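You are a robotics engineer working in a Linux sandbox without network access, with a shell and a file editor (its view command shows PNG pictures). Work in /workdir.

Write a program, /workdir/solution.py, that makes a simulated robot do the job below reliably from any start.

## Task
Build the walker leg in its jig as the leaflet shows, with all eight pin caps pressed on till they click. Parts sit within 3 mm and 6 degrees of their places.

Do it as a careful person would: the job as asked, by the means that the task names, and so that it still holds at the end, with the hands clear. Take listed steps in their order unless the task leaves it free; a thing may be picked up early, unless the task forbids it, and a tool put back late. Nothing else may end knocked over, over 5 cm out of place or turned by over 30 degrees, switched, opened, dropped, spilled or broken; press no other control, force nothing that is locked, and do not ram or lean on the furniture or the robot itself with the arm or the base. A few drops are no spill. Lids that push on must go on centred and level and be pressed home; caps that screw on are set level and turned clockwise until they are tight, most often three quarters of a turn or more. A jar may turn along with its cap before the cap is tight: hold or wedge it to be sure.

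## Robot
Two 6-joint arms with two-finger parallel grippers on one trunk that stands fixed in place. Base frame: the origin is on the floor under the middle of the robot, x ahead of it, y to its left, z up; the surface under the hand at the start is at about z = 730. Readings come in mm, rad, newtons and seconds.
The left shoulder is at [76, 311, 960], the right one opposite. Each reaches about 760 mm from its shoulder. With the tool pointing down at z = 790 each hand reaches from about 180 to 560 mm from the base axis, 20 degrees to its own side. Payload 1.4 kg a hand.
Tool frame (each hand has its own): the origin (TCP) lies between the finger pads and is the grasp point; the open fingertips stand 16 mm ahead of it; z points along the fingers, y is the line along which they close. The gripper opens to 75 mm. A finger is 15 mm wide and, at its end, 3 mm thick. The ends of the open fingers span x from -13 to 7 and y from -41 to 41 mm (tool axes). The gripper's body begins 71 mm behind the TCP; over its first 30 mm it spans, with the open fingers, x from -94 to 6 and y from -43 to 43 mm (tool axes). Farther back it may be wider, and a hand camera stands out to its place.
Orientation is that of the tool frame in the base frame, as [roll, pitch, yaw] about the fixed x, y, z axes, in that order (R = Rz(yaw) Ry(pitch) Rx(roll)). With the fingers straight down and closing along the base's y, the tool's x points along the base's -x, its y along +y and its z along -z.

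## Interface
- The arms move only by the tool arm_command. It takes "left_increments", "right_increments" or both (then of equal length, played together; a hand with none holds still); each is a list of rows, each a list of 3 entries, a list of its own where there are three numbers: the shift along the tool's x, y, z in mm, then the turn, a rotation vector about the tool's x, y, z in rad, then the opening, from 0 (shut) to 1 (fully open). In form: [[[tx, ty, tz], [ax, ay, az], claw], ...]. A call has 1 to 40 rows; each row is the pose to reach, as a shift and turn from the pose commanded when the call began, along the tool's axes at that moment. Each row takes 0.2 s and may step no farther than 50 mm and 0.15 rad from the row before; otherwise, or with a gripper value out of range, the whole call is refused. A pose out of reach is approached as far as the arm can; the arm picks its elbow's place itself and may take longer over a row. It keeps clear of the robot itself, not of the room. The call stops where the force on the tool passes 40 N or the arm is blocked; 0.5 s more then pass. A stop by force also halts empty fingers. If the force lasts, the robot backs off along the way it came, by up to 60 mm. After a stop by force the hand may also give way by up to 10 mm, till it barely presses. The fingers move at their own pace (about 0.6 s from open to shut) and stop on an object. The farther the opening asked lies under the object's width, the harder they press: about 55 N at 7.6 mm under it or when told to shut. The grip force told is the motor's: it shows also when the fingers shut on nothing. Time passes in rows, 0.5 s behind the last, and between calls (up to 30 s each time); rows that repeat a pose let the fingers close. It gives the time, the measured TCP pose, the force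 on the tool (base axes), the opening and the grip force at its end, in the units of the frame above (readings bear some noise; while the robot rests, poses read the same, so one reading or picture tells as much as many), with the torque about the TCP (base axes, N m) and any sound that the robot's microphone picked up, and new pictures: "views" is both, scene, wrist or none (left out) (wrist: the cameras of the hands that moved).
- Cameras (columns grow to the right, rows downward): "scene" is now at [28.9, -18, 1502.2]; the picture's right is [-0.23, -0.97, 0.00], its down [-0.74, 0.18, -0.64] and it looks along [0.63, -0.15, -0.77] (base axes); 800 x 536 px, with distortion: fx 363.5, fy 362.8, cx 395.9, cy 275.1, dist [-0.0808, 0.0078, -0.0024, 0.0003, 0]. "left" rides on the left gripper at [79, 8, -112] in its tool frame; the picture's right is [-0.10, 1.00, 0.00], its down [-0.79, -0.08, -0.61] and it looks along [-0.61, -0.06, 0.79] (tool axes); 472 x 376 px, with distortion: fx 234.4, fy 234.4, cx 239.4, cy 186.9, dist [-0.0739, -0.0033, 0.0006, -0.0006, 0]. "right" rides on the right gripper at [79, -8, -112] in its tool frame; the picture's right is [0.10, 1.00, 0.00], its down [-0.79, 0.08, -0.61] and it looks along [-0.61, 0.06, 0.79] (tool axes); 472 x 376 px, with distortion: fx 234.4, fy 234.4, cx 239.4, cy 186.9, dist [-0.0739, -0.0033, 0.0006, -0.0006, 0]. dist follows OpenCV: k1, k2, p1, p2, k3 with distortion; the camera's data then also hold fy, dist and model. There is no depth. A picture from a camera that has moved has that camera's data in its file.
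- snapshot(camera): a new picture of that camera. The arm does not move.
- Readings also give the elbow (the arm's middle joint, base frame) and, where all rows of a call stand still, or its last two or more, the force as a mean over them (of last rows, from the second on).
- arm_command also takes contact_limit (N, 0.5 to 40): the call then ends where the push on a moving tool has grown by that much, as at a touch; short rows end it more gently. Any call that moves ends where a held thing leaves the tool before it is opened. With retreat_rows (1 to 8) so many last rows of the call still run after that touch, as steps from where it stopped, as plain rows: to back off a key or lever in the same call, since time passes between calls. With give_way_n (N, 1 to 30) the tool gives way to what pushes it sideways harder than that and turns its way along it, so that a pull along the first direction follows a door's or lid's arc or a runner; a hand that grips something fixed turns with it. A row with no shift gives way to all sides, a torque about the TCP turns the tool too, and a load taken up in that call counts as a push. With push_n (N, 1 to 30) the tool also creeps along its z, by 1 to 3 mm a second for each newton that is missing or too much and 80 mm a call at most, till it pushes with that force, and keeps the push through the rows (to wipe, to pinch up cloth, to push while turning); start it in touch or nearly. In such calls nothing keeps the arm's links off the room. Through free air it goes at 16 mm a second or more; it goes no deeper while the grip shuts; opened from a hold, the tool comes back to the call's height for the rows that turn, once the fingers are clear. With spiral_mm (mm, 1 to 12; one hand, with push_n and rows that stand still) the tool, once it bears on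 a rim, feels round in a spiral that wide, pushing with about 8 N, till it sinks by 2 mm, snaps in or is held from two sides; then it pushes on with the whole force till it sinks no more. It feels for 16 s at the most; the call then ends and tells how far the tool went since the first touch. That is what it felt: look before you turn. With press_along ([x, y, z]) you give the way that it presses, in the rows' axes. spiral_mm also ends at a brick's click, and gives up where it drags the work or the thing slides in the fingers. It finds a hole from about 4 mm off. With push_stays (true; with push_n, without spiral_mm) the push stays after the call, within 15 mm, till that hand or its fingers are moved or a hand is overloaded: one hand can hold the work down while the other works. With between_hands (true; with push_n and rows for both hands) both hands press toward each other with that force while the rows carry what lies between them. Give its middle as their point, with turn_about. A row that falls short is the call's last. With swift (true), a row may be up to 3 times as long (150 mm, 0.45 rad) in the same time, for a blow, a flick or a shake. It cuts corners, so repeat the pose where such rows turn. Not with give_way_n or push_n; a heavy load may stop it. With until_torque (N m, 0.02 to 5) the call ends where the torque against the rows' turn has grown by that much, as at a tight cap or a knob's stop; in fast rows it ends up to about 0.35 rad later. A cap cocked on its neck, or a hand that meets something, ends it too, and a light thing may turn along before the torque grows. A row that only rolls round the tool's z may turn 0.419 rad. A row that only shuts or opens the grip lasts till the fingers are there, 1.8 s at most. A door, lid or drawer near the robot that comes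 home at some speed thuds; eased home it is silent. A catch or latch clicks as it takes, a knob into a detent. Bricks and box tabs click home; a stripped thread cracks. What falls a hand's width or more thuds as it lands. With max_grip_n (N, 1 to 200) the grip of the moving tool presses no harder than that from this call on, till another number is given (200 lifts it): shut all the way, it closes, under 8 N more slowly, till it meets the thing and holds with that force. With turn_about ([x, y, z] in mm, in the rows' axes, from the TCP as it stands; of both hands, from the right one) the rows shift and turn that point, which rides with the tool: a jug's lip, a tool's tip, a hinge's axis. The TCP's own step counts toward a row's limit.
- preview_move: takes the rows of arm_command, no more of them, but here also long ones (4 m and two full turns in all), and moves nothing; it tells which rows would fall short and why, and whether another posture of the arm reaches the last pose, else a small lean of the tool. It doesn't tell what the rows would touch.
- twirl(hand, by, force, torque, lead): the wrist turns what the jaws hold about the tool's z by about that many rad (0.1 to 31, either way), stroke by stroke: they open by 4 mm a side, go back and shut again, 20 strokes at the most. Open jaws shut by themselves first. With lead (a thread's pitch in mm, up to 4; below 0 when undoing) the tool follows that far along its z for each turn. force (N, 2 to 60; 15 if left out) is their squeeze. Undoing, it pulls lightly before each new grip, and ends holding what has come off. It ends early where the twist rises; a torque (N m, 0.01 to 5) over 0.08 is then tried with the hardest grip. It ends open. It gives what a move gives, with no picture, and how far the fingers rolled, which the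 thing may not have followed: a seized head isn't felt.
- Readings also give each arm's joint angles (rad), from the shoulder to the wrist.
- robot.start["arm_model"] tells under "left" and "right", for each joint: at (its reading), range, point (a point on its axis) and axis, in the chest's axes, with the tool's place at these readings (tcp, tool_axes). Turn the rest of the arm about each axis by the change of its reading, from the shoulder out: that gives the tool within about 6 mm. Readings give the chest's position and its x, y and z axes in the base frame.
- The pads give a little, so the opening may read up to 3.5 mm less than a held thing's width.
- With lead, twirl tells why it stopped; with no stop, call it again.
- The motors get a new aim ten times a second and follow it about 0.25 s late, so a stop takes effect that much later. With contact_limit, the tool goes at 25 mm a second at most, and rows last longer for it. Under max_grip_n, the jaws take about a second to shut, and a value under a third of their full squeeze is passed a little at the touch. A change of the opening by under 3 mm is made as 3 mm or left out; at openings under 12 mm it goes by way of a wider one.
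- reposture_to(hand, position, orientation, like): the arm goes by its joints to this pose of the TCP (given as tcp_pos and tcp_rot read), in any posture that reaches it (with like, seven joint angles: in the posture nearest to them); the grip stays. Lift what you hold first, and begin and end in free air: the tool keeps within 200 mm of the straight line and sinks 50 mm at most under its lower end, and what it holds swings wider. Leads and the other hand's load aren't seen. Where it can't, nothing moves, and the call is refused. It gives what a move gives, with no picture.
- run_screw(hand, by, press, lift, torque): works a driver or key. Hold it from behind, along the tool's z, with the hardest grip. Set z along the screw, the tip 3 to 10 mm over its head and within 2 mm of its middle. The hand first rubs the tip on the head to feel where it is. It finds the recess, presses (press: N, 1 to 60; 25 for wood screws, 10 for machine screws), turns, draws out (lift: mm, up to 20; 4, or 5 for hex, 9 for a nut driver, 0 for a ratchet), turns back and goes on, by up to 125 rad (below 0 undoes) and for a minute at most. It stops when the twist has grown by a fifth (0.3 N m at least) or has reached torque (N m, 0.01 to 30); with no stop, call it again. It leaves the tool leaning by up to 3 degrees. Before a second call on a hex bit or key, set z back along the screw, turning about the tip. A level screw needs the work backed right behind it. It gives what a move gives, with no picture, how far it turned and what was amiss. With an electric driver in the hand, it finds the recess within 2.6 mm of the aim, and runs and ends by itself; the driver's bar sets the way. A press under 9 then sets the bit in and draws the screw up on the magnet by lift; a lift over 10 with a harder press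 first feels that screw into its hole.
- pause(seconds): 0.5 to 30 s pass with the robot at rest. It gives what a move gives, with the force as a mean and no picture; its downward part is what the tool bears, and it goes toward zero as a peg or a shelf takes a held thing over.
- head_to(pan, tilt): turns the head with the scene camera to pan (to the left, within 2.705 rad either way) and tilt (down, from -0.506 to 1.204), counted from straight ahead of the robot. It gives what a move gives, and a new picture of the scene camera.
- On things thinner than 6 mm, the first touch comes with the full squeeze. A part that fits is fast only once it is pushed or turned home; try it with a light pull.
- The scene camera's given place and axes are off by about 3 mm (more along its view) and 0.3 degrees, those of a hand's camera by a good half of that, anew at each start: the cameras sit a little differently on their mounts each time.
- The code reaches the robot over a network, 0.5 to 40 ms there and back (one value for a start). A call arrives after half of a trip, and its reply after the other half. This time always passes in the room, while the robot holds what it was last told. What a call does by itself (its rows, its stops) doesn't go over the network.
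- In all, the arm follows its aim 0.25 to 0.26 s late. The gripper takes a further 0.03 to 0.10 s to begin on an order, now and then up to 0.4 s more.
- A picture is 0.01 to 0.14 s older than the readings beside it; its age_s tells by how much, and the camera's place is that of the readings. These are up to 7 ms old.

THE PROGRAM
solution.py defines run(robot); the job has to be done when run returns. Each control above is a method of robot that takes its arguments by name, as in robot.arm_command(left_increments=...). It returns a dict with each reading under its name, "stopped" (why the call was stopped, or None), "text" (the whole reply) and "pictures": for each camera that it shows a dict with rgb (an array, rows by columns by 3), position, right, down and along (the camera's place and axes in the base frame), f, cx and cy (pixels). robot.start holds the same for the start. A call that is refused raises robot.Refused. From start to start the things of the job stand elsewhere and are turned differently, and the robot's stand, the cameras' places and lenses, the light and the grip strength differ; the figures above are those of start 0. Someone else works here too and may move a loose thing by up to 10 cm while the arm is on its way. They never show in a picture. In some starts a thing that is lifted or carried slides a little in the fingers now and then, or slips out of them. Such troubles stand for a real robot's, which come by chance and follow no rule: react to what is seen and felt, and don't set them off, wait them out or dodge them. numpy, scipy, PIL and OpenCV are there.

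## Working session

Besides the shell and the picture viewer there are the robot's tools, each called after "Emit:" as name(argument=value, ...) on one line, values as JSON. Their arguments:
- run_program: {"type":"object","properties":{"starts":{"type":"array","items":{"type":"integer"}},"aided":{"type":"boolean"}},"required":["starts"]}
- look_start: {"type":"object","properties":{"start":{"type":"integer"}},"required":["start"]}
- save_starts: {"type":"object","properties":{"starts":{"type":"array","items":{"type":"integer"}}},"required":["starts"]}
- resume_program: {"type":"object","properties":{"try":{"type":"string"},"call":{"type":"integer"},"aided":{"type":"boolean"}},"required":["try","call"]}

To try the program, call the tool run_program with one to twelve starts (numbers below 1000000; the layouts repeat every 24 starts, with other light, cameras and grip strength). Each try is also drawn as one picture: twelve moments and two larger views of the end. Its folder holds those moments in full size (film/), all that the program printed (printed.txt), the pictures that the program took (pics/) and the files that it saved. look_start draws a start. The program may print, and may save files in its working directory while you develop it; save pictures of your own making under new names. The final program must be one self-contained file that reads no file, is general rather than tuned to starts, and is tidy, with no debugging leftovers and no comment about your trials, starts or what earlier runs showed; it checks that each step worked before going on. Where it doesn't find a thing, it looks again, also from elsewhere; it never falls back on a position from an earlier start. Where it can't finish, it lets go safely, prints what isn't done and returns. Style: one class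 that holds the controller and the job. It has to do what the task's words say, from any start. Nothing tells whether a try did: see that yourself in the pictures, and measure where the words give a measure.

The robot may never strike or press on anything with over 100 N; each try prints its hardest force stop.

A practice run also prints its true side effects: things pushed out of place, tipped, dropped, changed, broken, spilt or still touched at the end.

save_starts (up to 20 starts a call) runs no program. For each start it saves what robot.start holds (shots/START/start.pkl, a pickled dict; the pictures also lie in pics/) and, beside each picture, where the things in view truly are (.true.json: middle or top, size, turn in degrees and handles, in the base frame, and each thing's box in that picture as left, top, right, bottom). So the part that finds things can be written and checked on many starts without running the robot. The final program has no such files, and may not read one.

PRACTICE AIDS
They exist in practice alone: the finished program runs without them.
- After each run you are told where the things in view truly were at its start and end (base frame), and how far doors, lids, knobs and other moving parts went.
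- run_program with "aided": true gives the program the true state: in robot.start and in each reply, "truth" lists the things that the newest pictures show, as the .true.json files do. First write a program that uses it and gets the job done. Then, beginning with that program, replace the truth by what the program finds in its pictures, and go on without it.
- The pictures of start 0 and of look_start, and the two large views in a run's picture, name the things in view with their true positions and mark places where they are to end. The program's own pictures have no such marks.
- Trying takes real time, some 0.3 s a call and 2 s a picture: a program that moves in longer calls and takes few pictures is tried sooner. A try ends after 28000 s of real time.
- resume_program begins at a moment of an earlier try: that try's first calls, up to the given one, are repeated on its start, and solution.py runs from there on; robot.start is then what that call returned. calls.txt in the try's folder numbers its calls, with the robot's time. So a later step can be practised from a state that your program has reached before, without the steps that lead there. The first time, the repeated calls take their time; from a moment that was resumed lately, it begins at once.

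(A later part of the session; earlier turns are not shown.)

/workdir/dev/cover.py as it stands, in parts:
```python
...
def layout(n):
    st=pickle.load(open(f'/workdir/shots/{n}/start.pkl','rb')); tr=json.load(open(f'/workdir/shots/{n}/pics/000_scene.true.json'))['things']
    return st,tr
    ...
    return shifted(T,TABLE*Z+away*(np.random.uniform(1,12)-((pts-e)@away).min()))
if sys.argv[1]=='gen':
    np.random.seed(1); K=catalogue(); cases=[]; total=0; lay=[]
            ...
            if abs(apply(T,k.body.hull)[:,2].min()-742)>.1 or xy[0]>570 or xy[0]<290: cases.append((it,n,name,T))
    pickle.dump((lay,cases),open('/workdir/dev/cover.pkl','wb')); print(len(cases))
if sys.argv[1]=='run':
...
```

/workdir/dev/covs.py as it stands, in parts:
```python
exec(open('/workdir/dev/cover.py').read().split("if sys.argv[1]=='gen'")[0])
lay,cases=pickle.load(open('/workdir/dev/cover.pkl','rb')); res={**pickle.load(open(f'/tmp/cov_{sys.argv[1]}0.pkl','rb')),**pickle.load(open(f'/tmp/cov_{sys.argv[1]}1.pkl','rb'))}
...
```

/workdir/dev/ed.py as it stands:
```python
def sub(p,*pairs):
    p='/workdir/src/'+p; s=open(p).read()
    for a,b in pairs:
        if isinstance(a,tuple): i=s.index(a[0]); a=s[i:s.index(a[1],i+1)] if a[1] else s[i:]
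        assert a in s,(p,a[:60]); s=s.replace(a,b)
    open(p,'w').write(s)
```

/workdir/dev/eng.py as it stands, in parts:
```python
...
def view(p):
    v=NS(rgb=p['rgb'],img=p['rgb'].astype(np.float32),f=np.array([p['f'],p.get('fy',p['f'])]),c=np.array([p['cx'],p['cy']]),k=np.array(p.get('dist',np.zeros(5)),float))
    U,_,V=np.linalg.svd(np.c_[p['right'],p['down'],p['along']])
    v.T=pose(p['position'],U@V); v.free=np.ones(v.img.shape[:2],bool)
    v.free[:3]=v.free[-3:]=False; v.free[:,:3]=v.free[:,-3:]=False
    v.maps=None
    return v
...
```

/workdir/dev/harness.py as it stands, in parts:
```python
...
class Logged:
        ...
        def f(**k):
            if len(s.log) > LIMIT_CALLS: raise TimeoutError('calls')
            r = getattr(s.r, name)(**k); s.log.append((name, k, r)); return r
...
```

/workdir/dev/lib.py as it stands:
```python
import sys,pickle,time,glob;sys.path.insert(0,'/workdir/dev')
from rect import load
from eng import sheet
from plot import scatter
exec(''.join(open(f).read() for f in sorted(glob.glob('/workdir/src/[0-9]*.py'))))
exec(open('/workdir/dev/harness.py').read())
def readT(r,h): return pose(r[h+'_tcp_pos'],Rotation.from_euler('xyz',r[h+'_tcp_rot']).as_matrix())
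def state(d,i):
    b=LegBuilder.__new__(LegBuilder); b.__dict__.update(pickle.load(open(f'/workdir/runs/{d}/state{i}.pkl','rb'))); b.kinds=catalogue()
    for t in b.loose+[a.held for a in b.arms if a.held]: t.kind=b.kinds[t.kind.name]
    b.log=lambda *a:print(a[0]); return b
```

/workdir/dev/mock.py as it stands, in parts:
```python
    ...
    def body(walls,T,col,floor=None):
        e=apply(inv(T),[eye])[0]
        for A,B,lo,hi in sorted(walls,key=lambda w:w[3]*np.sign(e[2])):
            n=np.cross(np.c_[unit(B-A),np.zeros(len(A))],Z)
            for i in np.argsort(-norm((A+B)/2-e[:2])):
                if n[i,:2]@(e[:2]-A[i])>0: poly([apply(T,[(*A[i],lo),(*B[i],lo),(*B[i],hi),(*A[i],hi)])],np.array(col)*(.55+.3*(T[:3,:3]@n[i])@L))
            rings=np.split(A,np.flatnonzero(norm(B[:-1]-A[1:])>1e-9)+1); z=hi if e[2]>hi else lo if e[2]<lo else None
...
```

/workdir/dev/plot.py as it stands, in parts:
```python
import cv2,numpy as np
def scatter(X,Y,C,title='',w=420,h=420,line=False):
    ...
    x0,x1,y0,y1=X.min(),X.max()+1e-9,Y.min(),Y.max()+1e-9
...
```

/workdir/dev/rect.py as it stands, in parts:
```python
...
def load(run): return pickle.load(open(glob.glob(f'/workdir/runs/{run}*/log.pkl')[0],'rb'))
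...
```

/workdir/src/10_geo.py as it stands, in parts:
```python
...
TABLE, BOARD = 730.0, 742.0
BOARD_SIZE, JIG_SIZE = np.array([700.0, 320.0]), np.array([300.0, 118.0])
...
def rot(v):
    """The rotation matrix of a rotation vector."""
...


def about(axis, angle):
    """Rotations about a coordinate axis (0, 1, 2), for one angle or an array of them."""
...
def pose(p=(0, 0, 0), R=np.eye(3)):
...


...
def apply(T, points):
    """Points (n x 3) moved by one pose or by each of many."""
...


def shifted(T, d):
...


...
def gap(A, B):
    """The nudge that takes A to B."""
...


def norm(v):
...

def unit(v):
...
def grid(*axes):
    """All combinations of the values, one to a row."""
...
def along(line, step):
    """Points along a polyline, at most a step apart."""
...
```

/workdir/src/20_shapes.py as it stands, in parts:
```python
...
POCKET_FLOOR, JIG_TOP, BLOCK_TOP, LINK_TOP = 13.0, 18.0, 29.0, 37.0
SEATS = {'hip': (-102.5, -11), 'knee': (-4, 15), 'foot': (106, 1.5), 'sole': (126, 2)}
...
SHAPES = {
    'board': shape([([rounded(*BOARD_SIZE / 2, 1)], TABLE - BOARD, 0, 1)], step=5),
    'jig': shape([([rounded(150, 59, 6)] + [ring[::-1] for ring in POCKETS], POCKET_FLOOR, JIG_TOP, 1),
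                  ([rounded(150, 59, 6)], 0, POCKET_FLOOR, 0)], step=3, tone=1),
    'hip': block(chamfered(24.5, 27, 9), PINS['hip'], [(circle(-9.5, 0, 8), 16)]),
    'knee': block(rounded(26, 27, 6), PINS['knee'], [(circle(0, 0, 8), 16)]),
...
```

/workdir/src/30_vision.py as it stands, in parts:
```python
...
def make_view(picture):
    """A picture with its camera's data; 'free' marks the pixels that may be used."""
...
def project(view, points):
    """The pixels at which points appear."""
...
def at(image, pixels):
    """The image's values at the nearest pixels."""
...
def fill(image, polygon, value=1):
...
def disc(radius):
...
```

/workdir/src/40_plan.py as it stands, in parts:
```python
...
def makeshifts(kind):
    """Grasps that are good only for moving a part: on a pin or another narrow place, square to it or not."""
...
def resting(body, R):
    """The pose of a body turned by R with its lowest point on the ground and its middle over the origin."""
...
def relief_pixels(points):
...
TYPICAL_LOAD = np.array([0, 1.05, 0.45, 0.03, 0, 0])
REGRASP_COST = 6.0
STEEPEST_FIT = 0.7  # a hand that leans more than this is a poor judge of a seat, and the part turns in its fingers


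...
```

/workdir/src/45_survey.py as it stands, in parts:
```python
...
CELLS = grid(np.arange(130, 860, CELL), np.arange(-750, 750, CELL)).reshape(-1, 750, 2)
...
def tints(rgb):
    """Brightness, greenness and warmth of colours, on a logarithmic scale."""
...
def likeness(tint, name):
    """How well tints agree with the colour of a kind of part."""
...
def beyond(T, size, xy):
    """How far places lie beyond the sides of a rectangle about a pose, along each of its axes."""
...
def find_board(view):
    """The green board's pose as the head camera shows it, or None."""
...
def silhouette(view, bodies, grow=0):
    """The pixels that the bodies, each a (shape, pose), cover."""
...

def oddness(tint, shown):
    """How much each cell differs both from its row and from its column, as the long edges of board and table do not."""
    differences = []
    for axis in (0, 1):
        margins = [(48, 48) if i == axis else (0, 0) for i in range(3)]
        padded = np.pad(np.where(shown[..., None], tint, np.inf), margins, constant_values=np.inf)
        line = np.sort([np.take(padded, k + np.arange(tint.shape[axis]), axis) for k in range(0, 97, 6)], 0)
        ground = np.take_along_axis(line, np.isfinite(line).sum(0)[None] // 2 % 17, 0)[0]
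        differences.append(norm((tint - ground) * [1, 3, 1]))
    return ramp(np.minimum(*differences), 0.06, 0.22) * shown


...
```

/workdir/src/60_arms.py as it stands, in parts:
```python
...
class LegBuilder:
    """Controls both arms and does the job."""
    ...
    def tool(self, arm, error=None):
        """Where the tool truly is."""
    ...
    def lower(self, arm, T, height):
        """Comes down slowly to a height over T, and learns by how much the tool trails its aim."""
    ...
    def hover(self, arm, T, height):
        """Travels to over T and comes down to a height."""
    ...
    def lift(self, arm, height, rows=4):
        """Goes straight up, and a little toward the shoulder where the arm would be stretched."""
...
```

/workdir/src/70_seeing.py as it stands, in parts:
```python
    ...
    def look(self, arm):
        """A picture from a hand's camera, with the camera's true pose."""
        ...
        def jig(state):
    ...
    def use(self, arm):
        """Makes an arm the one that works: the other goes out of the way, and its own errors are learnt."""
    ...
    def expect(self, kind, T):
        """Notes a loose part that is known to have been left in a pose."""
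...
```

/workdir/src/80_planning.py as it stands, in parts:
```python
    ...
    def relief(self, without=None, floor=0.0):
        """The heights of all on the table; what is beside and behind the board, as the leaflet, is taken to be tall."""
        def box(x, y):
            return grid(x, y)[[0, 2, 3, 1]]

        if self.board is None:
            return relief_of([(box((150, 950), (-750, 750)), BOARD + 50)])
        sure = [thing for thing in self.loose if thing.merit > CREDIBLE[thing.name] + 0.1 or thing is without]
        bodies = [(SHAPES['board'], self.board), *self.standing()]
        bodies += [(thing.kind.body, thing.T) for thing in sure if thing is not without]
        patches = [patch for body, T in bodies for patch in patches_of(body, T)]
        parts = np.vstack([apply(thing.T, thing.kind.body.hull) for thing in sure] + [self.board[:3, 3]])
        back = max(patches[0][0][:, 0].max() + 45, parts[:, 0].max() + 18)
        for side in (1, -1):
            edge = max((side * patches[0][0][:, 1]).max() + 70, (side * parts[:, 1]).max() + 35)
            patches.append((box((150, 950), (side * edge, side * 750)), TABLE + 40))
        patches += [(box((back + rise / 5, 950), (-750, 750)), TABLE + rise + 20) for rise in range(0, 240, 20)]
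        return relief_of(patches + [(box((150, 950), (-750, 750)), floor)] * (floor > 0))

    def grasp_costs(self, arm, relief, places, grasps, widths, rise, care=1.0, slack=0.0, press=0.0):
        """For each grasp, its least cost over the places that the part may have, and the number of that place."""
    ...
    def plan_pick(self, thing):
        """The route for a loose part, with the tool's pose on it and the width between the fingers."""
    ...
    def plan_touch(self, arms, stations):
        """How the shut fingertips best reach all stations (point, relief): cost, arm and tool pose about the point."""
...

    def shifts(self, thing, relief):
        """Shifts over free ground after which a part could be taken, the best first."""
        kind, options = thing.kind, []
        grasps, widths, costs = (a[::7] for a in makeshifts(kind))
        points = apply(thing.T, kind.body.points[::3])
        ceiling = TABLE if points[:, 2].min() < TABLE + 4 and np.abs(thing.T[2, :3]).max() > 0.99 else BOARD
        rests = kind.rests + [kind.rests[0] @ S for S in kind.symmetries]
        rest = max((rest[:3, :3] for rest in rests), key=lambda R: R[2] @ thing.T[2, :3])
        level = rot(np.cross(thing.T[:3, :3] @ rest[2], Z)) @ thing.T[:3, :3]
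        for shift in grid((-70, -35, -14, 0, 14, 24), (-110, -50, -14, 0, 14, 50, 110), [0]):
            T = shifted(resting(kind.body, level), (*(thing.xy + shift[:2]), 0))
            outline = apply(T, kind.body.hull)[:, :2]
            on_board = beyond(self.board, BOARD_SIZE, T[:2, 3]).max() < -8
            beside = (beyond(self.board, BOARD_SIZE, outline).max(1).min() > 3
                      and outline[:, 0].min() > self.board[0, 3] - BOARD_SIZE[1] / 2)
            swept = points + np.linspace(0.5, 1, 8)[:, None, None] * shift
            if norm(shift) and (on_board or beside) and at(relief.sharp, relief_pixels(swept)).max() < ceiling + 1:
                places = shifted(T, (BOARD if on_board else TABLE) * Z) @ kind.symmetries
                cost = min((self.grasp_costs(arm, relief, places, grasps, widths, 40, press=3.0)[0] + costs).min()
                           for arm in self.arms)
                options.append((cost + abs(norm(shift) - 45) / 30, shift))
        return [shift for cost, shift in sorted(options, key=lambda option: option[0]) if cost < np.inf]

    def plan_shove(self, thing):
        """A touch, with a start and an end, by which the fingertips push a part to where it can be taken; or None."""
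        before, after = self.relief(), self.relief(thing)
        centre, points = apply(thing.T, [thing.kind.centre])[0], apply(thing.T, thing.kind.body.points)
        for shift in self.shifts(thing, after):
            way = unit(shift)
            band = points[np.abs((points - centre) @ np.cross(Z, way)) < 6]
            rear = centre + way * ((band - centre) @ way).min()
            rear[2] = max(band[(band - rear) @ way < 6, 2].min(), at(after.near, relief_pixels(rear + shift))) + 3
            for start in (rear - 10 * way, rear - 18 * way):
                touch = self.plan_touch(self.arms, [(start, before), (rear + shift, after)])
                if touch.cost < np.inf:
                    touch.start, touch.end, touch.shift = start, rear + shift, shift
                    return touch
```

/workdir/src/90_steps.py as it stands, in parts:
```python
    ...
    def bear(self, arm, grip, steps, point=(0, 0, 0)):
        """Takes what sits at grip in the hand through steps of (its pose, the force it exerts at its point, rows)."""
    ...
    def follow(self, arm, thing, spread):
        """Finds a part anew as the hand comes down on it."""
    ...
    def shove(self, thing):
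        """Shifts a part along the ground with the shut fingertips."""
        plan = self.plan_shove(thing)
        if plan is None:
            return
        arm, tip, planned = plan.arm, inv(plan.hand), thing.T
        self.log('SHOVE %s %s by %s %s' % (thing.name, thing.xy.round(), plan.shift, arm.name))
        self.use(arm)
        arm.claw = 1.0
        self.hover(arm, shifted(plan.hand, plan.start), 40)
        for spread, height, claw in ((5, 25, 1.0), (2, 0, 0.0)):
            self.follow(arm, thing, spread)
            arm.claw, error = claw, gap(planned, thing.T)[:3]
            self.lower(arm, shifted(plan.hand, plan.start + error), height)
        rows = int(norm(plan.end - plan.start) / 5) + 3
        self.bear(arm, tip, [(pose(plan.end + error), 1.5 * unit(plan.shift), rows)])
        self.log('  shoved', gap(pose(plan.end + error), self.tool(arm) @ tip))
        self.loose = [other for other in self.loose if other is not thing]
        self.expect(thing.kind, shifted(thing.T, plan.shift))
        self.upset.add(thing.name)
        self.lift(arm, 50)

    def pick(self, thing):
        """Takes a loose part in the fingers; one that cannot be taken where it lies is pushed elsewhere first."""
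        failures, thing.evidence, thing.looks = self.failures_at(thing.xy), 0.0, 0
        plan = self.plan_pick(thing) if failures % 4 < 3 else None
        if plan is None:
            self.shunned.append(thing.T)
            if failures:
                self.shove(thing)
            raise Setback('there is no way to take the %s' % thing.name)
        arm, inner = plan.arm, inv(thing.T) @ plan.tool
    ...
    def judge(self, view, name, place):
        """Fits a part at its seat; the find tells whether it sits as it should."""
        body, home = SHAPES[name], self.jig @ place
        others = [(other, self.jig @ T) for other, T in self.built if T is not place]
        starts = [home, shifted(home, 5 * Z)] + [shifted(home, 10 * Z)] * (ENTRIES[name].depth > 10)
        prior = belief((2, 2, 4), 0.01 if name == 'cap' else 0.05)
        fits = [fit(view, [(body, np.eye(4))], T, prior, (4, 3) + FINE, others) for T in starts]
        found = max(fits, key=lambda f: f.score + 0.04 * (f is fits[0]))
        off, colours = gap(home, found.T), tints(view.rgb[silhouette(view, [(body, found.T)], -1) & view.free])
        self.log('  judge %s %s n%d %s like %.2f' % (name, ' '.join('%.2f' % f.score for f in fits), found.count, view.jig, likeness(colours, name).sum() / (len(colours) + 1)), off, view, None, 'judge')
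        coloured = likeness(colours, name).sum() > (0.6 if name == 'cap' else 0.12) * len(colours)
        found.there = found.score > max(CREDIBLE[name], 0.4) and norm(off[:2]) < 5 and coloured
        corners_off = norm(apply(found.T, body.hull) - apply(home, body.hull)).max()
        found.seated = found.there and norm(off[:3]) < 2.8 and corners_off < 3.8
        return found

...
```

View /tmp/m.png

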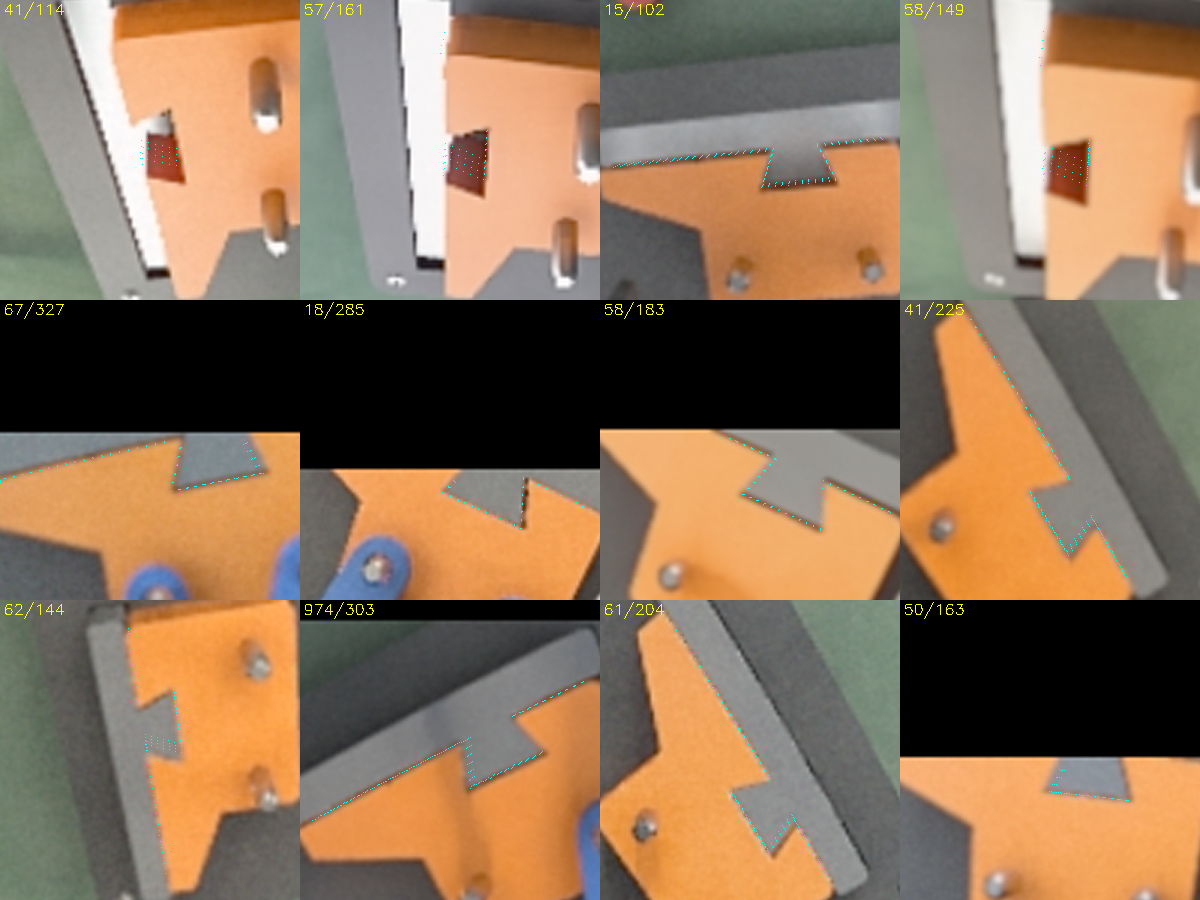

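```bash
cd /workdir && cat > dev/t_sole2.py <<'E'
exec(open('/workdir/dev/lib.py').read())
def behind(view,jig,e=2):
    top=np.zeros(view.free.shape,np.uint8)
    fill(top,project(view,apply(jig@pose((*SEATS['sole'],POCKET_FLOOR)),np.split(SHAPES['sole'].hull,2)[1])))
    m=(cv2.erode(top,disc(e))>0)&silhouette(view,[(SHAPES['foot'],jig@pose((*SEATS['foot'],POCKET_FLOOR)))],-1)&view.free
    return tints(view.rgb[m])
out=[]
for d in sorted(glob.glob('/workdir/runs/02[58]_*')+glob.glob('/workdir/runs/030_*')):
    L,V=pickle.load(open(d+'/log.pkl','rb')); txt=open(d+'/dbg.txt').read().split('\n')
    idx=lambda s:[int(l.split()[0]) for l in txt if s in l]
    if not idx('DONE sole'): continue
    foot,sole=idx('DONE foot')[0],idx('DONE sole')[0]; psole=idx('PICK sole')[0]
    for n,v in V.items():
        if v['what']!='judge' or n<foot: continue
        if psole<=n<sole: continue
        p=next(iter(L[n][2]['pictures'].values())); view=make_view(dict(p,rgb=cv2.imdecode(p['rgb'],1))); view.T=v['T']; view.free=np.unpackbits(v['free'])[:view.free.size].reshape(view.free.shape)>0
        t=behind(view,v['bodies'][0][1])
        out.append((d[-11:],n,int(n>=sole)+(n==sole),len(t),likeness(t,'sole').mean() if len(t) else np.nan))
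for lab in (0,1,2):
    a=sorted((o for o in out if o[2]==lab and o[3]>5),key=lambda o:o[4]); print(lab,len(a),'none',sum(o[2]==lab and o[3]<=5 for o in out))
    print(' '.join('%s/%d n%d %.2f;'%(o[0][-3:],o[1],o[3],o[4]) for o in (a[-30:] if not lab else a[:25])))
E
python3 dev/t_sole2.py
```

```text
0 18 none 9
t23/150 n378 0.00; t67/143 n401 0.00; t50/129 n116 0.00; t52/105 n1280 0.00; t53/105 n1279 0.00; t54/125 n112 0.00; 979/168 n511 0.00; t48/137 n431 0.00; t56/91 n51 0.01; t61/128 n82 0.01; t58/149 n178 0.02; t60/89 n128 0.04; t57/161 n158 0.05; t41/114 n119 0.07; t62/109 n58 0.08; t15/102 n11 0.09; 974/109 n58 0.09; t70/114 n34 0.19;
1 86 none 130
t60/372 n40 0.95; t49/252 n157 0.95; t58/352 n158 0.96; t49/463 n12 0.97; t16/249 n413 0.97; t59/270 n435 0.97; t41/350 n429 0.97; t60/376 n425 0.98; t48/484 n466 0.98; t62/146 n32 0.98; t59/496 n20 0.98; t59/163 n37 0.99; t51/312 n434 0.99; t49/256 n429 0.99; t16/149 n21 0.99; t53/215 n92 0.99; 974/303 n23 1.00; t23/302 n405 1.00; t60/588 n50 1.00; t52/268 n423 1.00; t23/183 n39 1.00; t48/271 n440 1.00; t67/331 n434 1.00; t18/283 n996 1.00; t23/491 n23 1.00;
2 26 none 1
t59/161 n62 0.97; 981/147 n15 0.98; t23/181 n56 0.98; t62/144 n50 0.99; t16/147 n445 0.99; t58/181 n522 0.99; t56/186 n334 1.00; t18/177 n398 1.00; t41/223 n302 1.00; t50/161 n523 1.00; t15/165 n47 1.00; t45/142 n55 1.00; t60/254 n296 1.00; t67/229 n468 1.00; t68/172 n57 1.00; t70/145 n47 1.00; t48/170 n63 1.00; t49/146 n58 1.00; t51/211 n467 1.00; t52/148 n9 1.00; t53/140 n50 1.00; t54/226 n452 1.00; t57/291 n415 1.00; t61/202 n287 1.00; 974/156 n45 1.00;
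```

```bash
cd /workdir && cp -r src src_old_ctx9 && cat dev/ed.py && cat > /tmp/e.py <<'E'
exec(open('/workdir/dev/ed.py').read())
sub('80_planning.py',(('    def shifts(self, thing, relief):','                    return touch\n'),'''    def shifts(self, thing, relief):
        """Shifts over free ground after which a part could be taken, each with its pose then; the best first."""
        kind, options = thing.kind, []
        grasps, widths, costs = (a[::7] for a in makeshifts(kind))
        points = apply(thing.T, kind.body.points[::3])
        ceiling = TABLE if points[:, 2].min() < TABLE + 4 and np.abs(thing.T[2, :3]).max() > 0.99 else BOARD
        rests = kind.rests + [kind.rests[0] @ S for S in kind.symmetries]
        rest = max((rest[:3, :3] for rest in rests), key=lambda R: R[2] @ thing.T[2, :3])
        level = rot(np.cross(thing.T[:3, :3] @ rest[2], Z)) @ thing.T[:3, :3]
        others = [item.xy for item in self.loose + [lead for lead in self.leads if lead.score > 0.5]
                  if norm(item.xy - thing.xy) > 20]
        for shift in grid((-70, -35, -14, 0, 14, 24), (-190, -110, -50, -14, 0, 14, 50, 110, 190), [0]):
            T = shifted(resting(kind.body, level), (*(thing.xy + shift[:2]), 0))
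            outline = apply(T, kind.body.hull)[:, :2]
            on_board = beyond(self.board, BOARD_SIZE, T[:2, 3]).max() < -8
            beside = (beyond(self.board, BOARD_SIZE, outline).max(1).min() > 3
                      and outline[:, 0].min() > self.board[0, 3] - BOARD_SIZE[1] / 2)
            swept = points + np.linspace(0, 1, 16)[:, None, None] * shift
            if norm(shift) and (on_board or beside) and at(relief.sharp, relief_pixels(swept[8:])).max() < ceiling + 1:
                T = shifted(T, (BOARD if on_board else TABLE) * Z)
                cost = min((self.grasp_costs(arm, relief, T @ kind.symmetries, grasps, widths, 40)[0] + costs).min()
                           for arm in self.arms)
                cost += 4 * sum(norm(swept[..., :2] - xy).min() < 12 for xy in others)
                options.append((cost + abs(norm(shift) - 45) / 60, shift, T))
        return [(shift, T) for cost, shift, T in sorted(options, key=lambda option: option[0]) if cost < np.inf]

    def contacts(self, thing, shift, T):
        """Where the fingertips may start and end to shift a part to T, and how hard they press down on the way.

        A long part is dragged by its top, and onto the board only by a place that is over the board already;
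        failing that, a part is pushed from behind.
        """
        centre, points = apply(thing.T, [thing.kind.centre])[0], apply(thing.T, thing.kind.body.points)
        heights, way = apply(T, thing.kind.body.hull)[:, 2], unit(shift)
        for offset in (0, -16, 16, -32, 32) * (thing.name in SPINES):
            spot = centre + offset * thing.T[:3, SPINES[thing.name]]
            spot[2] = points[norm((points - spot)[:, :2]) < 9, 2].max()
            if heights.min() < BOARD - 1 or beyond(self.board, BOARD_SIZE, spot[:2]).max() < -2:
                yield spot, np.r_[(spot + shift)[:2], heights.max()], DRAG_FORCE
        band = points[np.abs((points - centre) @ np.cross(Z, way)) < 6]
        rear = centre + way * ((band - centre) @ way).min()
        rear[2] = max(band[(band - rear) @ way < 6, 2].min(), heights.min()) + 3
        for room in (10, 18):
            yield rear - room * way, rear + shift, 0.0

    def plan_shove(self, thing):
        """A touch, with a start and an end, by which the fingertips move a part to where it can be taken; or None."""
        whole, without = self.relief(), self.relief(thing)
        for shift, T in self.shifts(thing, without):
            for start, end, press in self.contacts(thing, shift, T):
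                touch = self.plan_touch(self.arms, [(start, without if press else whole), (end, without)])
                if touch.cost < np.inf:
                    return Record(arm=touch.arm, hand=touch.hand, start=start, end=end, press=press, rest=T)
'''))
E
python3 - <<'E'
import re
s=open('/tmp/e.py').read()
print(len(s))
E
```

```text
def sub(p,*pairs):
    p='/workdir/src/'+p; s=open(p).read()
    for a,b in pairs:
        if isinstance(a,tuple): i=s.index(a[0]); a=s[i:s.index(a[1],i+1)] if a[1] else s[i:]
        assert a in s,(p,a[:60]); s=s.replace(a,b)
    open(p,'w').write(s)
3934
```

```bash
cd /workdir && sed -i "s/,'                    return touch\\\\n'),/,''),/" /tmp/e.py && cat >> /tmp/e.py <<'E'
sub('40_plan.py',("REGRASP_COST = 6.0\n","""REGRASP_COST = 6.0
DRAG_FORCE, SPINES = 3.0, {'thigh': 0, 'shin': 0, 'sole': 1}  # the parts that can be dragged, with their long axes
"""))
sub('90_steps.py',(("        self.log('SHOVE","        self.upset.add(thing.name)\n        self.lift(arm, 50)"),'''        self.log('SHOVE %s %s by %s %s press %s at %s' % (thing.name, thing.xy.round(), (plan.end - plan.start).round(), arm.name, plan.press, plan.start.round()))
        self.use(arm)
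        arm.claw = 1.0
        self.hover(arm, shifted(plan.hand, plan.start), 40)
        for spread, height, claw in ((5, 25, 1.0), (2, 2 * plan.press, 0.0)):
            self.follow(arm, thing, spread)
            arm.claw, error = claw, gap(planned, thing.T)[:3]
            self.lower(arm, shifted(plan.hand, plan.start + error), height)
        start, end, down = plan.start + error, plan.end + error, -plan.press * Z
        path = along(np.array([np.r_[start[:2], end[2]], end]), 12)
        steps = [(pose(start), down / 3, 4), (pose(path[0]), down, 3)]
        self.bear(arm, tip, steps + [(pose(point), down + unit(end - start), 2) for point in (*path, end)])
        self.log('  shoved', gap(pose(end), self.tool(arm) @ tip), self.look(arm), None, 'shoved')
        self.loose = [other for other in self.loose if other is not thing]
        self.expect(thing.kind, plan.rest)
'''),
("one that cannot be taken where it lies is pushed elsewhere first","one that cannot be taken where it lies is shifted first"),
("        coloured = likeness(colours, name).sum() > (0.6 if name == 'cap' else 0.12) * len(colours)\n",
"        coloured = likeness(colours, name).sum() >= (0.6 if name in ('cap', 'sole') else 0.12) * len(colours)\n"),
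("        off, colours = gap(home, found.T), tints(view.rgb[silhouette(view, [(body, found.T)], -1) & view.free])\n",
"""        telling = sole_before_foot(view, self.jig) if name == 'sole' else silhouette(view, [(body, found.T)], -1)
        off, colours = gap(home, found.T), tints(view.rgb[telling & view.free])
"""),
("found.seated = found.there and norm(off[:3]) < 2.8 and corners_off < 3.8","found.seated = found.there and len(colours) > 7 and norm(off[:3]) < 2.8 and corners_off < 3.8"),
("like %.2f' % (name, ' '.join('%.2f' % f.score for f in fits), found.count, view.jig, likeness(colours, name).sum() / (len(colours) + 1))","like %.2f/%d' % (name, ' '.join('%.2f' % f.score for f in fits), found.count, view.jig, likeness(colours, name).sum() / (len(colours) + 1), len(colours))"))
sub('45_survey.py',("def oddness(",'''def sole_before_foot(view, jig):
    """The pixels in which a seated sole hides the foot's wall; elsewhere its empty seat looks much the same."""
    sole, foot = (jig @ pose((*SEATS[name], POCKET_FLOOR)) for name in ('sole', 'foot'))
    top = np.zeros(view.free.shape, np.uint8)
    fill(top, project(view, apply(sole, np.split(SHAPES['sole'].hull, 2)[1])))
    return (cv2.erode(top, disc(2)) > 0) & silhouette(view, [(SHAPES['foot'], foot)], -1)


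def oddness('''))
E
python3 /tmp/e.py && cat > dev/cov2.py <<'E'
# hard placements by the far edge: python3 dev/cov2.py part
exec(open('/workdir/dev/cover.py').read().split("if sys.argv[1]=='gen'")[0])
lay,cases=pickle.load(open('/workdir/dev/cover.pkl','rb')); cv2.setNumThreads(1)
b=LegBuilder(Record(start=layout(0)[0])); b.log=lambda *a:0; part=int(sys.argv[1])
rng=np.random.default_rng(3); todo=[]
if sys.argv[2]=='old': todo=[cases[i][1:] for i in (463,652,278,25,54,538,77,136,298,606)]
else:
  for i in range(int(sys.argv[2])):
    n=[14,21,0,2,4,1,21,14][i%8]; board=lay[n][0]; k=b.kinds[['shin','thigh','shin','sole'][i//8%4]]
    R=about(2,np.pi/2*(k.name!='sole')+rng.normal(0,.08))@(k.rests[rng.integers(len(k.rests))][:3,:3] if rng.random()<.3 else np.eye(3))
    T=shifted(resting(k.body,R),(board[0,3]+160,rng.uniform(-200,200),TABLE))
    T=shifted(T,X*(board[0,3]+160-apply(T,k.body.hull)[:,0].min()+rng.uniform(0,6))); todo.append((n,k.name,T))
for i,(n,name,T) in list(enumerate(todo))[part::2]:
    b.board,b.jig=lay[n][:2]; b.bare=(beyond(b.board,BOARD_SIZE,CELLS).max(-1)<-2)
    order=list(dict.fromkeys(s.name for s in b.seats))
    for s in b.seats: s.place=s.T if order.index(s.name)<order.index(name) else None
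    k=b.kinds[name]; t0=time.time(); line='%d %s %s t%d y%d:'%(i,name,T[:3,3].round(),np.degrees(np.arccos(np.clip(T[2,2],-1,1))),np.degrees(np.arctan2(T[1,0],T[0,0])))
    for it in range(3):
        t=Record(kind=k,name=name,T=T,xy=apply(T,[k.centre])[0,:2],merit=.8); b.loose=[t]
        p=b.plan_pick(t)
        if p: line+=' pick %.0f%s'%(p.cost,'*'*p.makeshift)
        if p and (p.cost<27 or it): break
        p=b.plan_shove(t)
        if not p: line+=' NO SHOVE (%d)'%len(b.shifts(t,b.relief(t))); break
        line+=' %s%s'%('drag' if p.press else 'push',(p.end-p.start)[:2].round()); T=p.rest
    print(line,'%.0fs'%(time.time()-t0),flush=True)
E
(python3 dev/cov2.py 0 old & python3 dev/cov2.py 1 old; wait)
```

```text
1 cap [704. -29. 730.] t0 y-45: NO SHOVE (8) 25s
0 cap [700.  -9. 730.] t0 y-4: NO SHOVE (10) 33s
3 shin [ 674. -150.  742.] t0 y120: drag[ -70. -110.] pick 5 14s
2 shin [658. -31. 730.] t0 y84: NO SHOVE (0) 11s
5 thigh [ 547. -143.  730.] t0 y87: NO SHOVE (0) 15s
4 thigh [542.  67. 737.] t30 y81: push[-44.  18.] pick 2 16s
6 thigh [ 655. -134.  736.] t24 y103: push[-78. -56.] pick 15* 9s
7 cap [705. -49. 730.] t0 y108: pick 38* NO SHOVE (7) 23s
8 thigh [688. 103. 742.] t0 y-80: pick 35* drag[-70. 110.] pick 19 10s
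9 shin [ 670. -108.  736.] t12 y123: pick 31* push[ -75. -118.] pick 3 5s
```

```bash
cd /workdir && cat > /tmp/a.py <<'E'
exec(open('/workdir/dev/cover.py').read().split("if sys.argv[1]=='gen'")[0])
lay,cases=pickle.load(open('/workdir/dev/cover.pkl','rb')); tiles=[]
for n in range(24):
    st,tr=layout(n); v=make_view(st['pictures']['scene']); board=lay[n][0]; e=board[0,3]+160
    x,y=np.meshgrid(np.arange(e+170,e-30,-2.),board[1,3]+np.arange(420,-420,-2.),indexing='ij')
    px=project(v,np.stack([x,y,0*x+730],-1)).astype(np.float32); im=cv2.remap(v.rgb[...,::-1].copy(),px,None,cv2.INTER_CUBIC)
    im=(255*(im/im.max())**.8).astype(np.uint8)
    for d,c in ((45,(0,0,255)),(90,(0,255,0))): im[int((170-d)/2),::6]=c
    cv2.putText(im,'%d e%d'%(n,e),(3,14),0,.5,(0,255,255)); tiles.append(im)
cv2.imwrite('/tmp/m.png',np.vstack([np.hstack(tiles[i:i+3]) for i in range(0,24,3)]))
E
python3 /tmp/a.py
```

```text
(no output)
```

View /tmp/m.png

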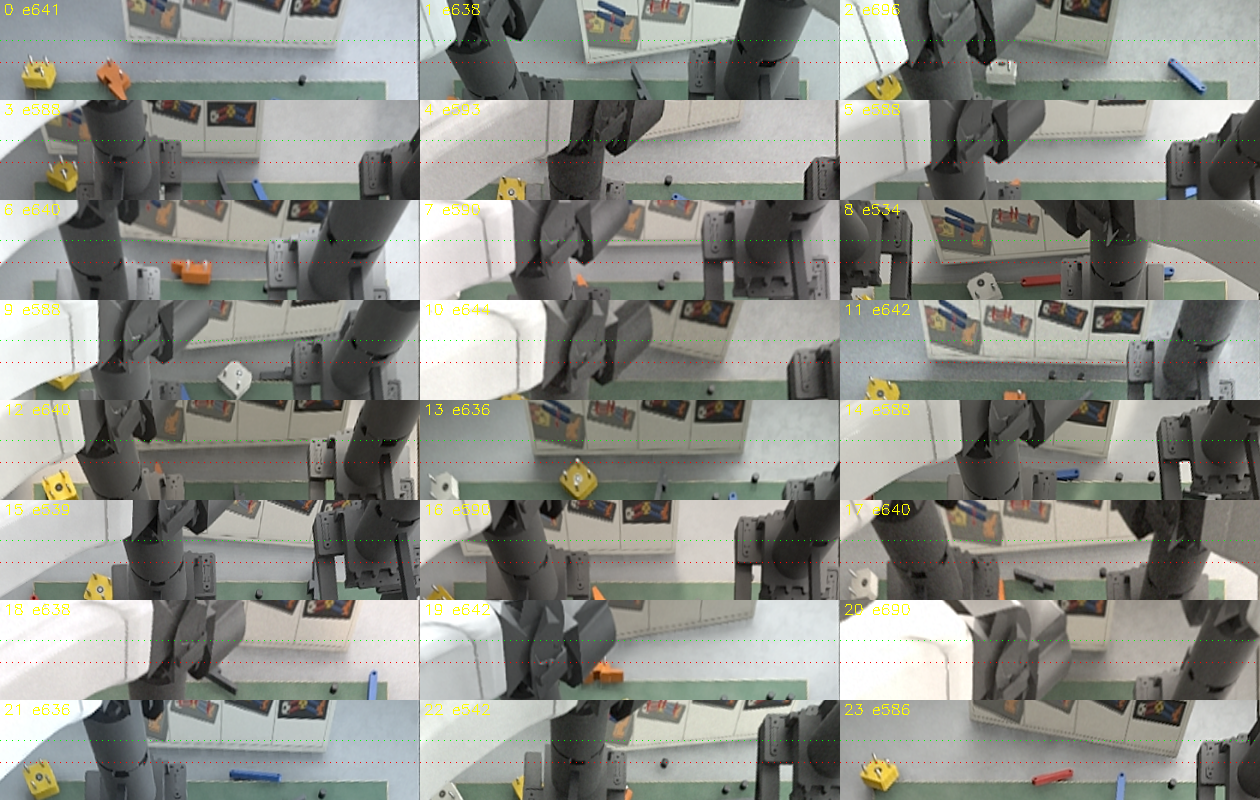

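```bash
cd /workdir && cat > /tmp/a.py <<'E'
exec(open('/workdir/dev/lib.py').read())
tiles=[]
for d in ('030_start974','030_start981','030_start979','028_start56'):
    L,V=pickle.load(open(f'runs/{d}/log.pkl','rb')); r=[r for n,k,r in L if n=='head_to'][0]; p=r['pictures']['scene']
    im=cv2.imdecode(p['rgb'],1)[:240,200:600,::-1]; tiles.append(cv2.resize(im,None,fx=1.5,fy=1.5,interpolation=cv2.INTER_CUBIC))
cv2.imwrite('/tmp/m.png',np.vstack([np.hstack(tiles[:2]),np.hstack(tiles[2:])]))
E
python3 /tmp/a.py
```

```text
(no output)
```

View /tmp/m.png

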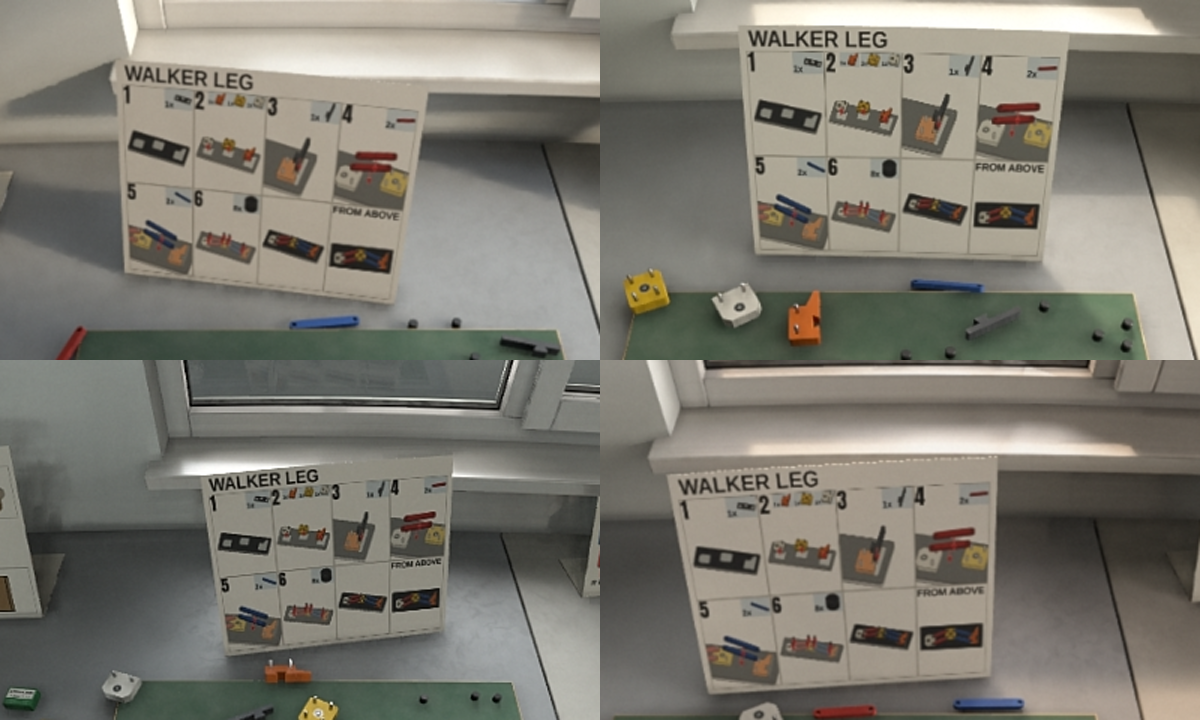

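```bash
cd /workdir && cat > /tmp/a.py <<'E'
exec(open('/workdir/dev/lib.py').read())
from scipy.optimize import least_squares
C={'030_start974':[(124,274),(394,303),(429,86),(114,60)],'030_start981':[(755-600,258),(1043-600,262),(1070-600,32),(738-600,25)],'030_start979':[(226,660-360),(444,632-360),(454,456-360),(201,476-360)],'028_start56':[(708-600,696-360),(992-600,680-360),(998-600,456-360),(666-600,461-360)]}
for d,c in C.items():
    L,V=pickle.load(open(f'runs/{d}/log.pkl','rb')); r=[r for n,k,r in L if n=='head_to'][0]; p=r['pictures']['scene']
    v=make_view(dict(p,rgb=cv2.imdecode(p['rgb'],1))); px=(np.array(c)+.5)/1.5-.5+[200,0]
    def P(s):
        x,y,a,w,h,l=s; return apply(pose((x,y,730),about(2,a)@about(1,l)),[(0,w/2,0),(0,-w/2,0),(0,-w/2,h),(0,w/2,h)])
    o=least_squares(lambda s:(project(v,P(s))-px).ravel(),[700,0,0,400,300,.3]); print(d,o.x.round(2),np.degrees(o.x[5]),o.fun.round(1),find_board(v)[:3,3])
E
python3 /tmp/a.py
```

```text
030_start974 [675.13  55.76  -0.15 422.49 301.57   0.52] 29.996753267630115 [ 0.1 -0.4  0.5  0.5 -0.5 -0.2 -0.1  0.1] [431. -38. 742.]
030_start981 [712.35  -6.64  -0.03 421.6  304.51   0.53] 30.46034663447196 [ 0.2 -0.7  0.2  0.7 -0.2 -0.5 -0.2  0.5] [485.  13. 742.]
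030_start979 [731.92 -81.47   0.16 417.9  304.44   0.5 ] 28.479632842426224 [ 0.4 -0.7  0.1  0.6 -0.  -0.5 -0.3  0.5] [480. -41. 742.]
028_start56 [600.41  68.13   0.05 425.05 315.44   0.54] 31.090139297496002 [-1.  -1.1 -1.3  1.2  1.1 -2.7  1.   2.6] [386.  60. 742.]
```

```bash
cd /workdir && cat > /tmp/e.py <<'E'
exec(open('/workdir/dev/ed.py').read())
sub('80_planning.py',("back + rise / 5","back + rise / 2"),
("""                cost = min((self.grasp_costs(arm, relief, T @ kind.symmetries, grasps, widths, 40)[0] + costs).min()
                           for arm in self.arms)
""","""                cost = np.min([self.grasp_costs(arm, relief, T @ kind.symmetries, grasps, widths, 40, press=3.0)[0]
                               + costs for arm in self.arms])
"""))
E
python3 /tmp/e.py; (python3 dev/cov2.py 0 old & python3 dev/cov2.py 1 old; wait)
```

```text
1 cap [704. -29. 730.] t0 y-45: NO SHOVE (8) 25s
0 cap [700.  -9. 730.] t0 y-4: NO SHOVE (11) 33s
3 shin [ 674. -150.  742.] t0 y120: drag[ -70. -110.] pick 5 15s
2 shin [658. -31. 730.] t0 y84: drag[   0. -110.] pick 25* 14s
5 thigh [ 547. -143.  730.] t0 y87: drag[ 14. -50.] pick 4 13s
4 thigh [542.  67. 737.] t30 y81: pick 25* 13s
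6 thigh [ 655. -134.  736.] t24 y103: push[-78. -56.] pick 15* 9s
7 cap [705. -49. 730.] t0 y108: pick 38* NO SHOVE (8) 24s
8 thigh [688. 103. 742.] t0 y-80: pick 35* drag[-70. 110.] pick 19 10s
9 shin [ 670. -108.  736.] t12 y123: pick 31* push[ -75. -118.] pick 3 5s
```

```bash
cd /workdir && cat > /tmp/e.py <<'E'
exec(open('/workdir/dev/ed.py').read())
sub('80_planning.py',(('    def contacts(self',''),'''    def contacts(self, thing, shift, T):
        """Where the fingertips may start and end to shift a part to T, and how hard they press down on the way.

        They drag it by its top, and onto the board only by a place that is over the board; or push it from behind.
        """
        centre, points = apply(thing.T, [thing.kind.centre])[0], apply(thing.T, thing.kind.body.points)
        heights, way, drags = apply(T, thing.kind.body.hull)[:, 2], unit(shift), []
        for offset in DRAG_SPOTS.get(thing.name, ()):
            spot = centre + thing.T[:3, :3] @ offset
            spot[2] = points[norm((points - spot)[:, :2]) < 9, 2].max()
            if heights.min() < BOARD - 1 or beyond(self.board, BOARD_SIZE, spot[:2]).max() < -2:
                drags.append((spot, np.r_[(spot + shift)[:2], heights.max()], DRAG_FORCE))
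        band = points[np.abs((points - centre) @ np.cross(Z, way)) < 6]
        rear = centre + way * ((band - centre) @ way).min()
        rear[2] = max(band[(band - rear) @ way < 6, 2].min(), heights.min()) + 3
        pushes = [(rear - room * way, rear + shift, 0.0) for room in (10, 18)]
        return pushes + drags if thing.name == 'cap' else drags + pushes

    def plan_shove(self, thing):
        """A touch, with a start and an end, by which the fingertips move a part to where it can be taken; or None."""
        whole, without = self.relief(), self.relief(thing)
        for shift, T in self.shifts(thing, without):
            for start, end, press in self.contacts(thing, shift, T):
                stations = [(start + Z, without), (end + Z, without)] if press else [(start, whole), (end, without)]
                touch = self.plan_touch(self.arms, stations)
                if touch.cost < np.inf:
                    return Record(arm=touch.arm, hand=touch.hand, start=start, end=end, press=press, rest=T)
'''))
sub('40_plan.py',(("DRAG_FORCE, SPINES","\n"),"""DRAG_FORCE = 3.0
DRAG_SPOTS = {name: np.outer((0, -16, 16, -32, 32), axis) for name, axis in (('thigh', X), ('shin', X), ('sole', Y))}
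DRAG_SPOTS['cap'] = np.zeros((1, 3))  # from a part's centre"""))
E
python3 /tmp/e.py; (python3 dev/cov2.py 0 old & python3 dev/cov2.py 1 old; wait); (python3 dev/cov2.py 0 40 & python3 dev/cov2.py 1 40; wait)
```

```text
1 cap [704. -29. 730.] t0 y-45: drag[  14. -190.] pick 6 18s
0 cap [700.  -9. 730.] t0 y-4: NO SHOVE (11) 32s
3 shin [ 674. -150.  742.] t0 y120: drag[ -70. -110.] pick 5 16s
5 thigh [ 547. -143.  730.] t0 y87: drag[ 14. -50.] pick 4 12s
2 shin [658. -31. 730.] t0 y84: drag[   0. -110.] pick 25* 14s
4 thigh [542.  67. 737.] t30 y81: pick 25* 13s
7 cap [705. -49. 730.] t0 y108: pick 38* drag[   0. -190.] pick 6 17s
6 thigh [ 655. -134.  736.] t24 y103: push[-78. -56.] pick 15* 9s
9 shin [ 670. -108.  736.] t12 y123: pick 31* push[ -75. -118.] pick 3 6s
8 thigh [688. 103. 742.] t0 y-80: pick 35* drag[-70. 110.] pick 19 9s
0 shin [603.  33. 730.] t0 y99: drag[ 14. 110.] pick 10 12s
1 shin [ 648. -136.  730.] t0 y89: NO SHOVE (0) 14s
3 shin [707. 183. 730.] t0 y86: NO SHOVE (0) 2s
2 shin [662.   7. 730.] t0 y105: drag[ 14. 110.] pick 23* 5s
4 shin [601. -83. 730.] t0 y88: drag[ 14. -50.] pick 18* 6s
5 shin [650. -75. 737.] t90 y97: pick 27* drag[  0. -50.] pick 26* 9s
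6 shin [645. 109. 730.] t0 y92: NO SHOVE (0) 4s
7 shin [ 603. -164.  730.] t0 y94: pick 20* 4s
8 thigh [596. -81. 737.] t90 y94: pick 25* 14s
10 thigh [655. -29. 730.] t0 y93: NO SHOVE (0) 4s
9 thigh [644. 132. 737.] t90 y94: pick 35* drag[14. 50.] pick 23* 20s
12 thigh [606. -83. 730.] t0 y89: drag[ 14. -50.] pick 17* 7s
11 thigh [699. -42. 737.] t90 y89: drag[  14. -190.] pick 33* 5s
14 thigh [643.  99. 737.] t90 y93: drag[14. 50.] pick 24* 7s
13 thigh [649. -40. 730.] t0 y89: NO SHOVE (0) 6s
15 thigh [ 603. -118.  730.] t0 y85: pick 23* 4s
16 shin [601.  49. 730.] t0 y93: drag[14. 50.] pick 18* 7s
17 shin [651. 116. 730.] t0 y80: drag[  14. -190.] pick 26* 5s
18 shin [ 659. -114.  730.] t0 y97: NO SHOVE (0) 4s
19 shin [708.  -3. 730.] t0 y89: NO SHOVE (0) 5s
20 shin [ 606. -115.  730.] t0 y93: drag[  14. -110.] pick 16* 6s
21 shin [651. -53. 730.] t0 y87: NO SHOVE (0) 4s
22 shin [648.   9. 730.] t0 y87: NO SHOVE (0) 4s
23 shin [ 602. -150.  730.] t0 y84: pick 23* 4s
24 sole [597. -43. 730.] t0 y3: pick 20 2s
26 sole [652. -43. 730.] t0 y0: pick 24 29s
28 sole [609.  98. 730.] t0 y-2: pick 11 0s
30 sole [647. -63. 730.] t0 y0: pick 25* 3s
25 sole [647.  97. 746.] t180 y-1: pick 68 drag[14. 50.] pick 63 35s
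32 shin [604. -44. 730.] t0 y96: pick 22* 3s
27 sole [ 708. -163.  730.] t0 y6: pick 27* 3s
29 sole [652. 125. 730.] t0 y4: pick 10 0s
31 sole [600.  47. 730.] t0 y3: pick 12 0s
34 shin [645. 173. 737.] t90 y86: drag[14. 50.] pick 25* 5s
33 shin [652. -38. 730.] t0 y96: drag[ 14. 190.] pick 25* 5s
35 shin [ 707. -110.  730.] t0 y88: NO SHOVE (0) 4s
36 shin [607. -34. 730.] t0 y93: drag[14. 50.] pick 21* 6s
37 shin [ 649. -143.  730.] t0 y90: NO SHOVE (0) 5s
38 shin [ 641. -130.  737.] t90 y90: drag[ 14. -50.] pick 24* 6s
39 shin [ 598. -196.  730.] t0 y93: drag[ 14. -50.] pick 16* 6s
```

```bash
cd /workdir && cat > /tmp/e.py <<'E'
exec(open('/workdir/dev/ed.py').read())
sub('80_planning.py',(".max() + 45, parts",".max() + 60, parts"))
E
python3 /tmp/e.py; (python3 dev/cov2.py 0 40 & python3 dev/cov2.py 1 40; wait) | grep -v "sole\|t90" | sort -n
```

```text
0 shin [603.  33. 730.] t0 y99: drag[ 14. 110.] pick 10 12s
1 shin [ 648. -136.  730.] t0 y89: NO SHOVE (0) 14s
2 shin [662.   7. 730.] t0 y105: drag[ 14. 110.] pick 23* 4s
3 shin [707. 183. 730.] t0 y86: NO SHOVE (0) 3s
4 shin [601. -83. 730.] t0 y88: drag[ 24. -50.] pick 17* 6s
6 shin [645. 109. 730.] t0 y92: NO SHOVE (0) 4s
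7 shin [ 603. -164.  730.] t0 y94: pick 20* 4s
10 thigh [655. -29. 730.] t0 y93: NO SHOVE (0) 5s
12 thigh [606. -83. 730.] t0 y89: drag[ 14. -50.] pick 17* 7s
13 thigh [649. -40. 730.] t0 y89: NO SHOVE (0) 5s
15 thigh [ 603. -118.  730.] t0 y85: pick 23* 4s
16 shin [601.  49. 730.] t0 y93: drag[24. 50.] pick 17* 6s
17 shin [651. 116. 730.] t0 y80: drag[  14. -190.] pick 26* 5s
18 shin [ 659. -114.  730.] t0 y97: NO SHOVE (0) 5s
19 shin [708.  -3. 730.] t0 y89: NO SHOVE (0) 4s
20 shin [ 606. -115.  730.] t0 y93: drag[ 14. -50.] pick 17* 7s
21 shin [651. -53. 730.] t0 y87: NO SHOVE (0) 5s
22 shin [648.   9. 730.] t0 y87: NO SHOVE (0) 5s
23 shin [ 602. -150.  730.] t0 y84: pick 23* 3s
32 shin [604. -44. 730.] t0 y96: pick 22* 3s
33 shin [652. -38. 730.] t0 y96: drag[ 14. 190.] pick 25* 5s
35 shin [ 707. -110.  730.] t0 y88: NO SHOVE (0) 4s
36 shin [607. -34. 730.] t0 y93: drag[  14. -190.] pick 16* 6s
37 shin [ 649. -143.  730.] t0 y90: NO SHOVE (0) 4s
39 shin [ 598. -196.  730.] t0 y93: drag[ 14. -50.] pick 16* 6s
```

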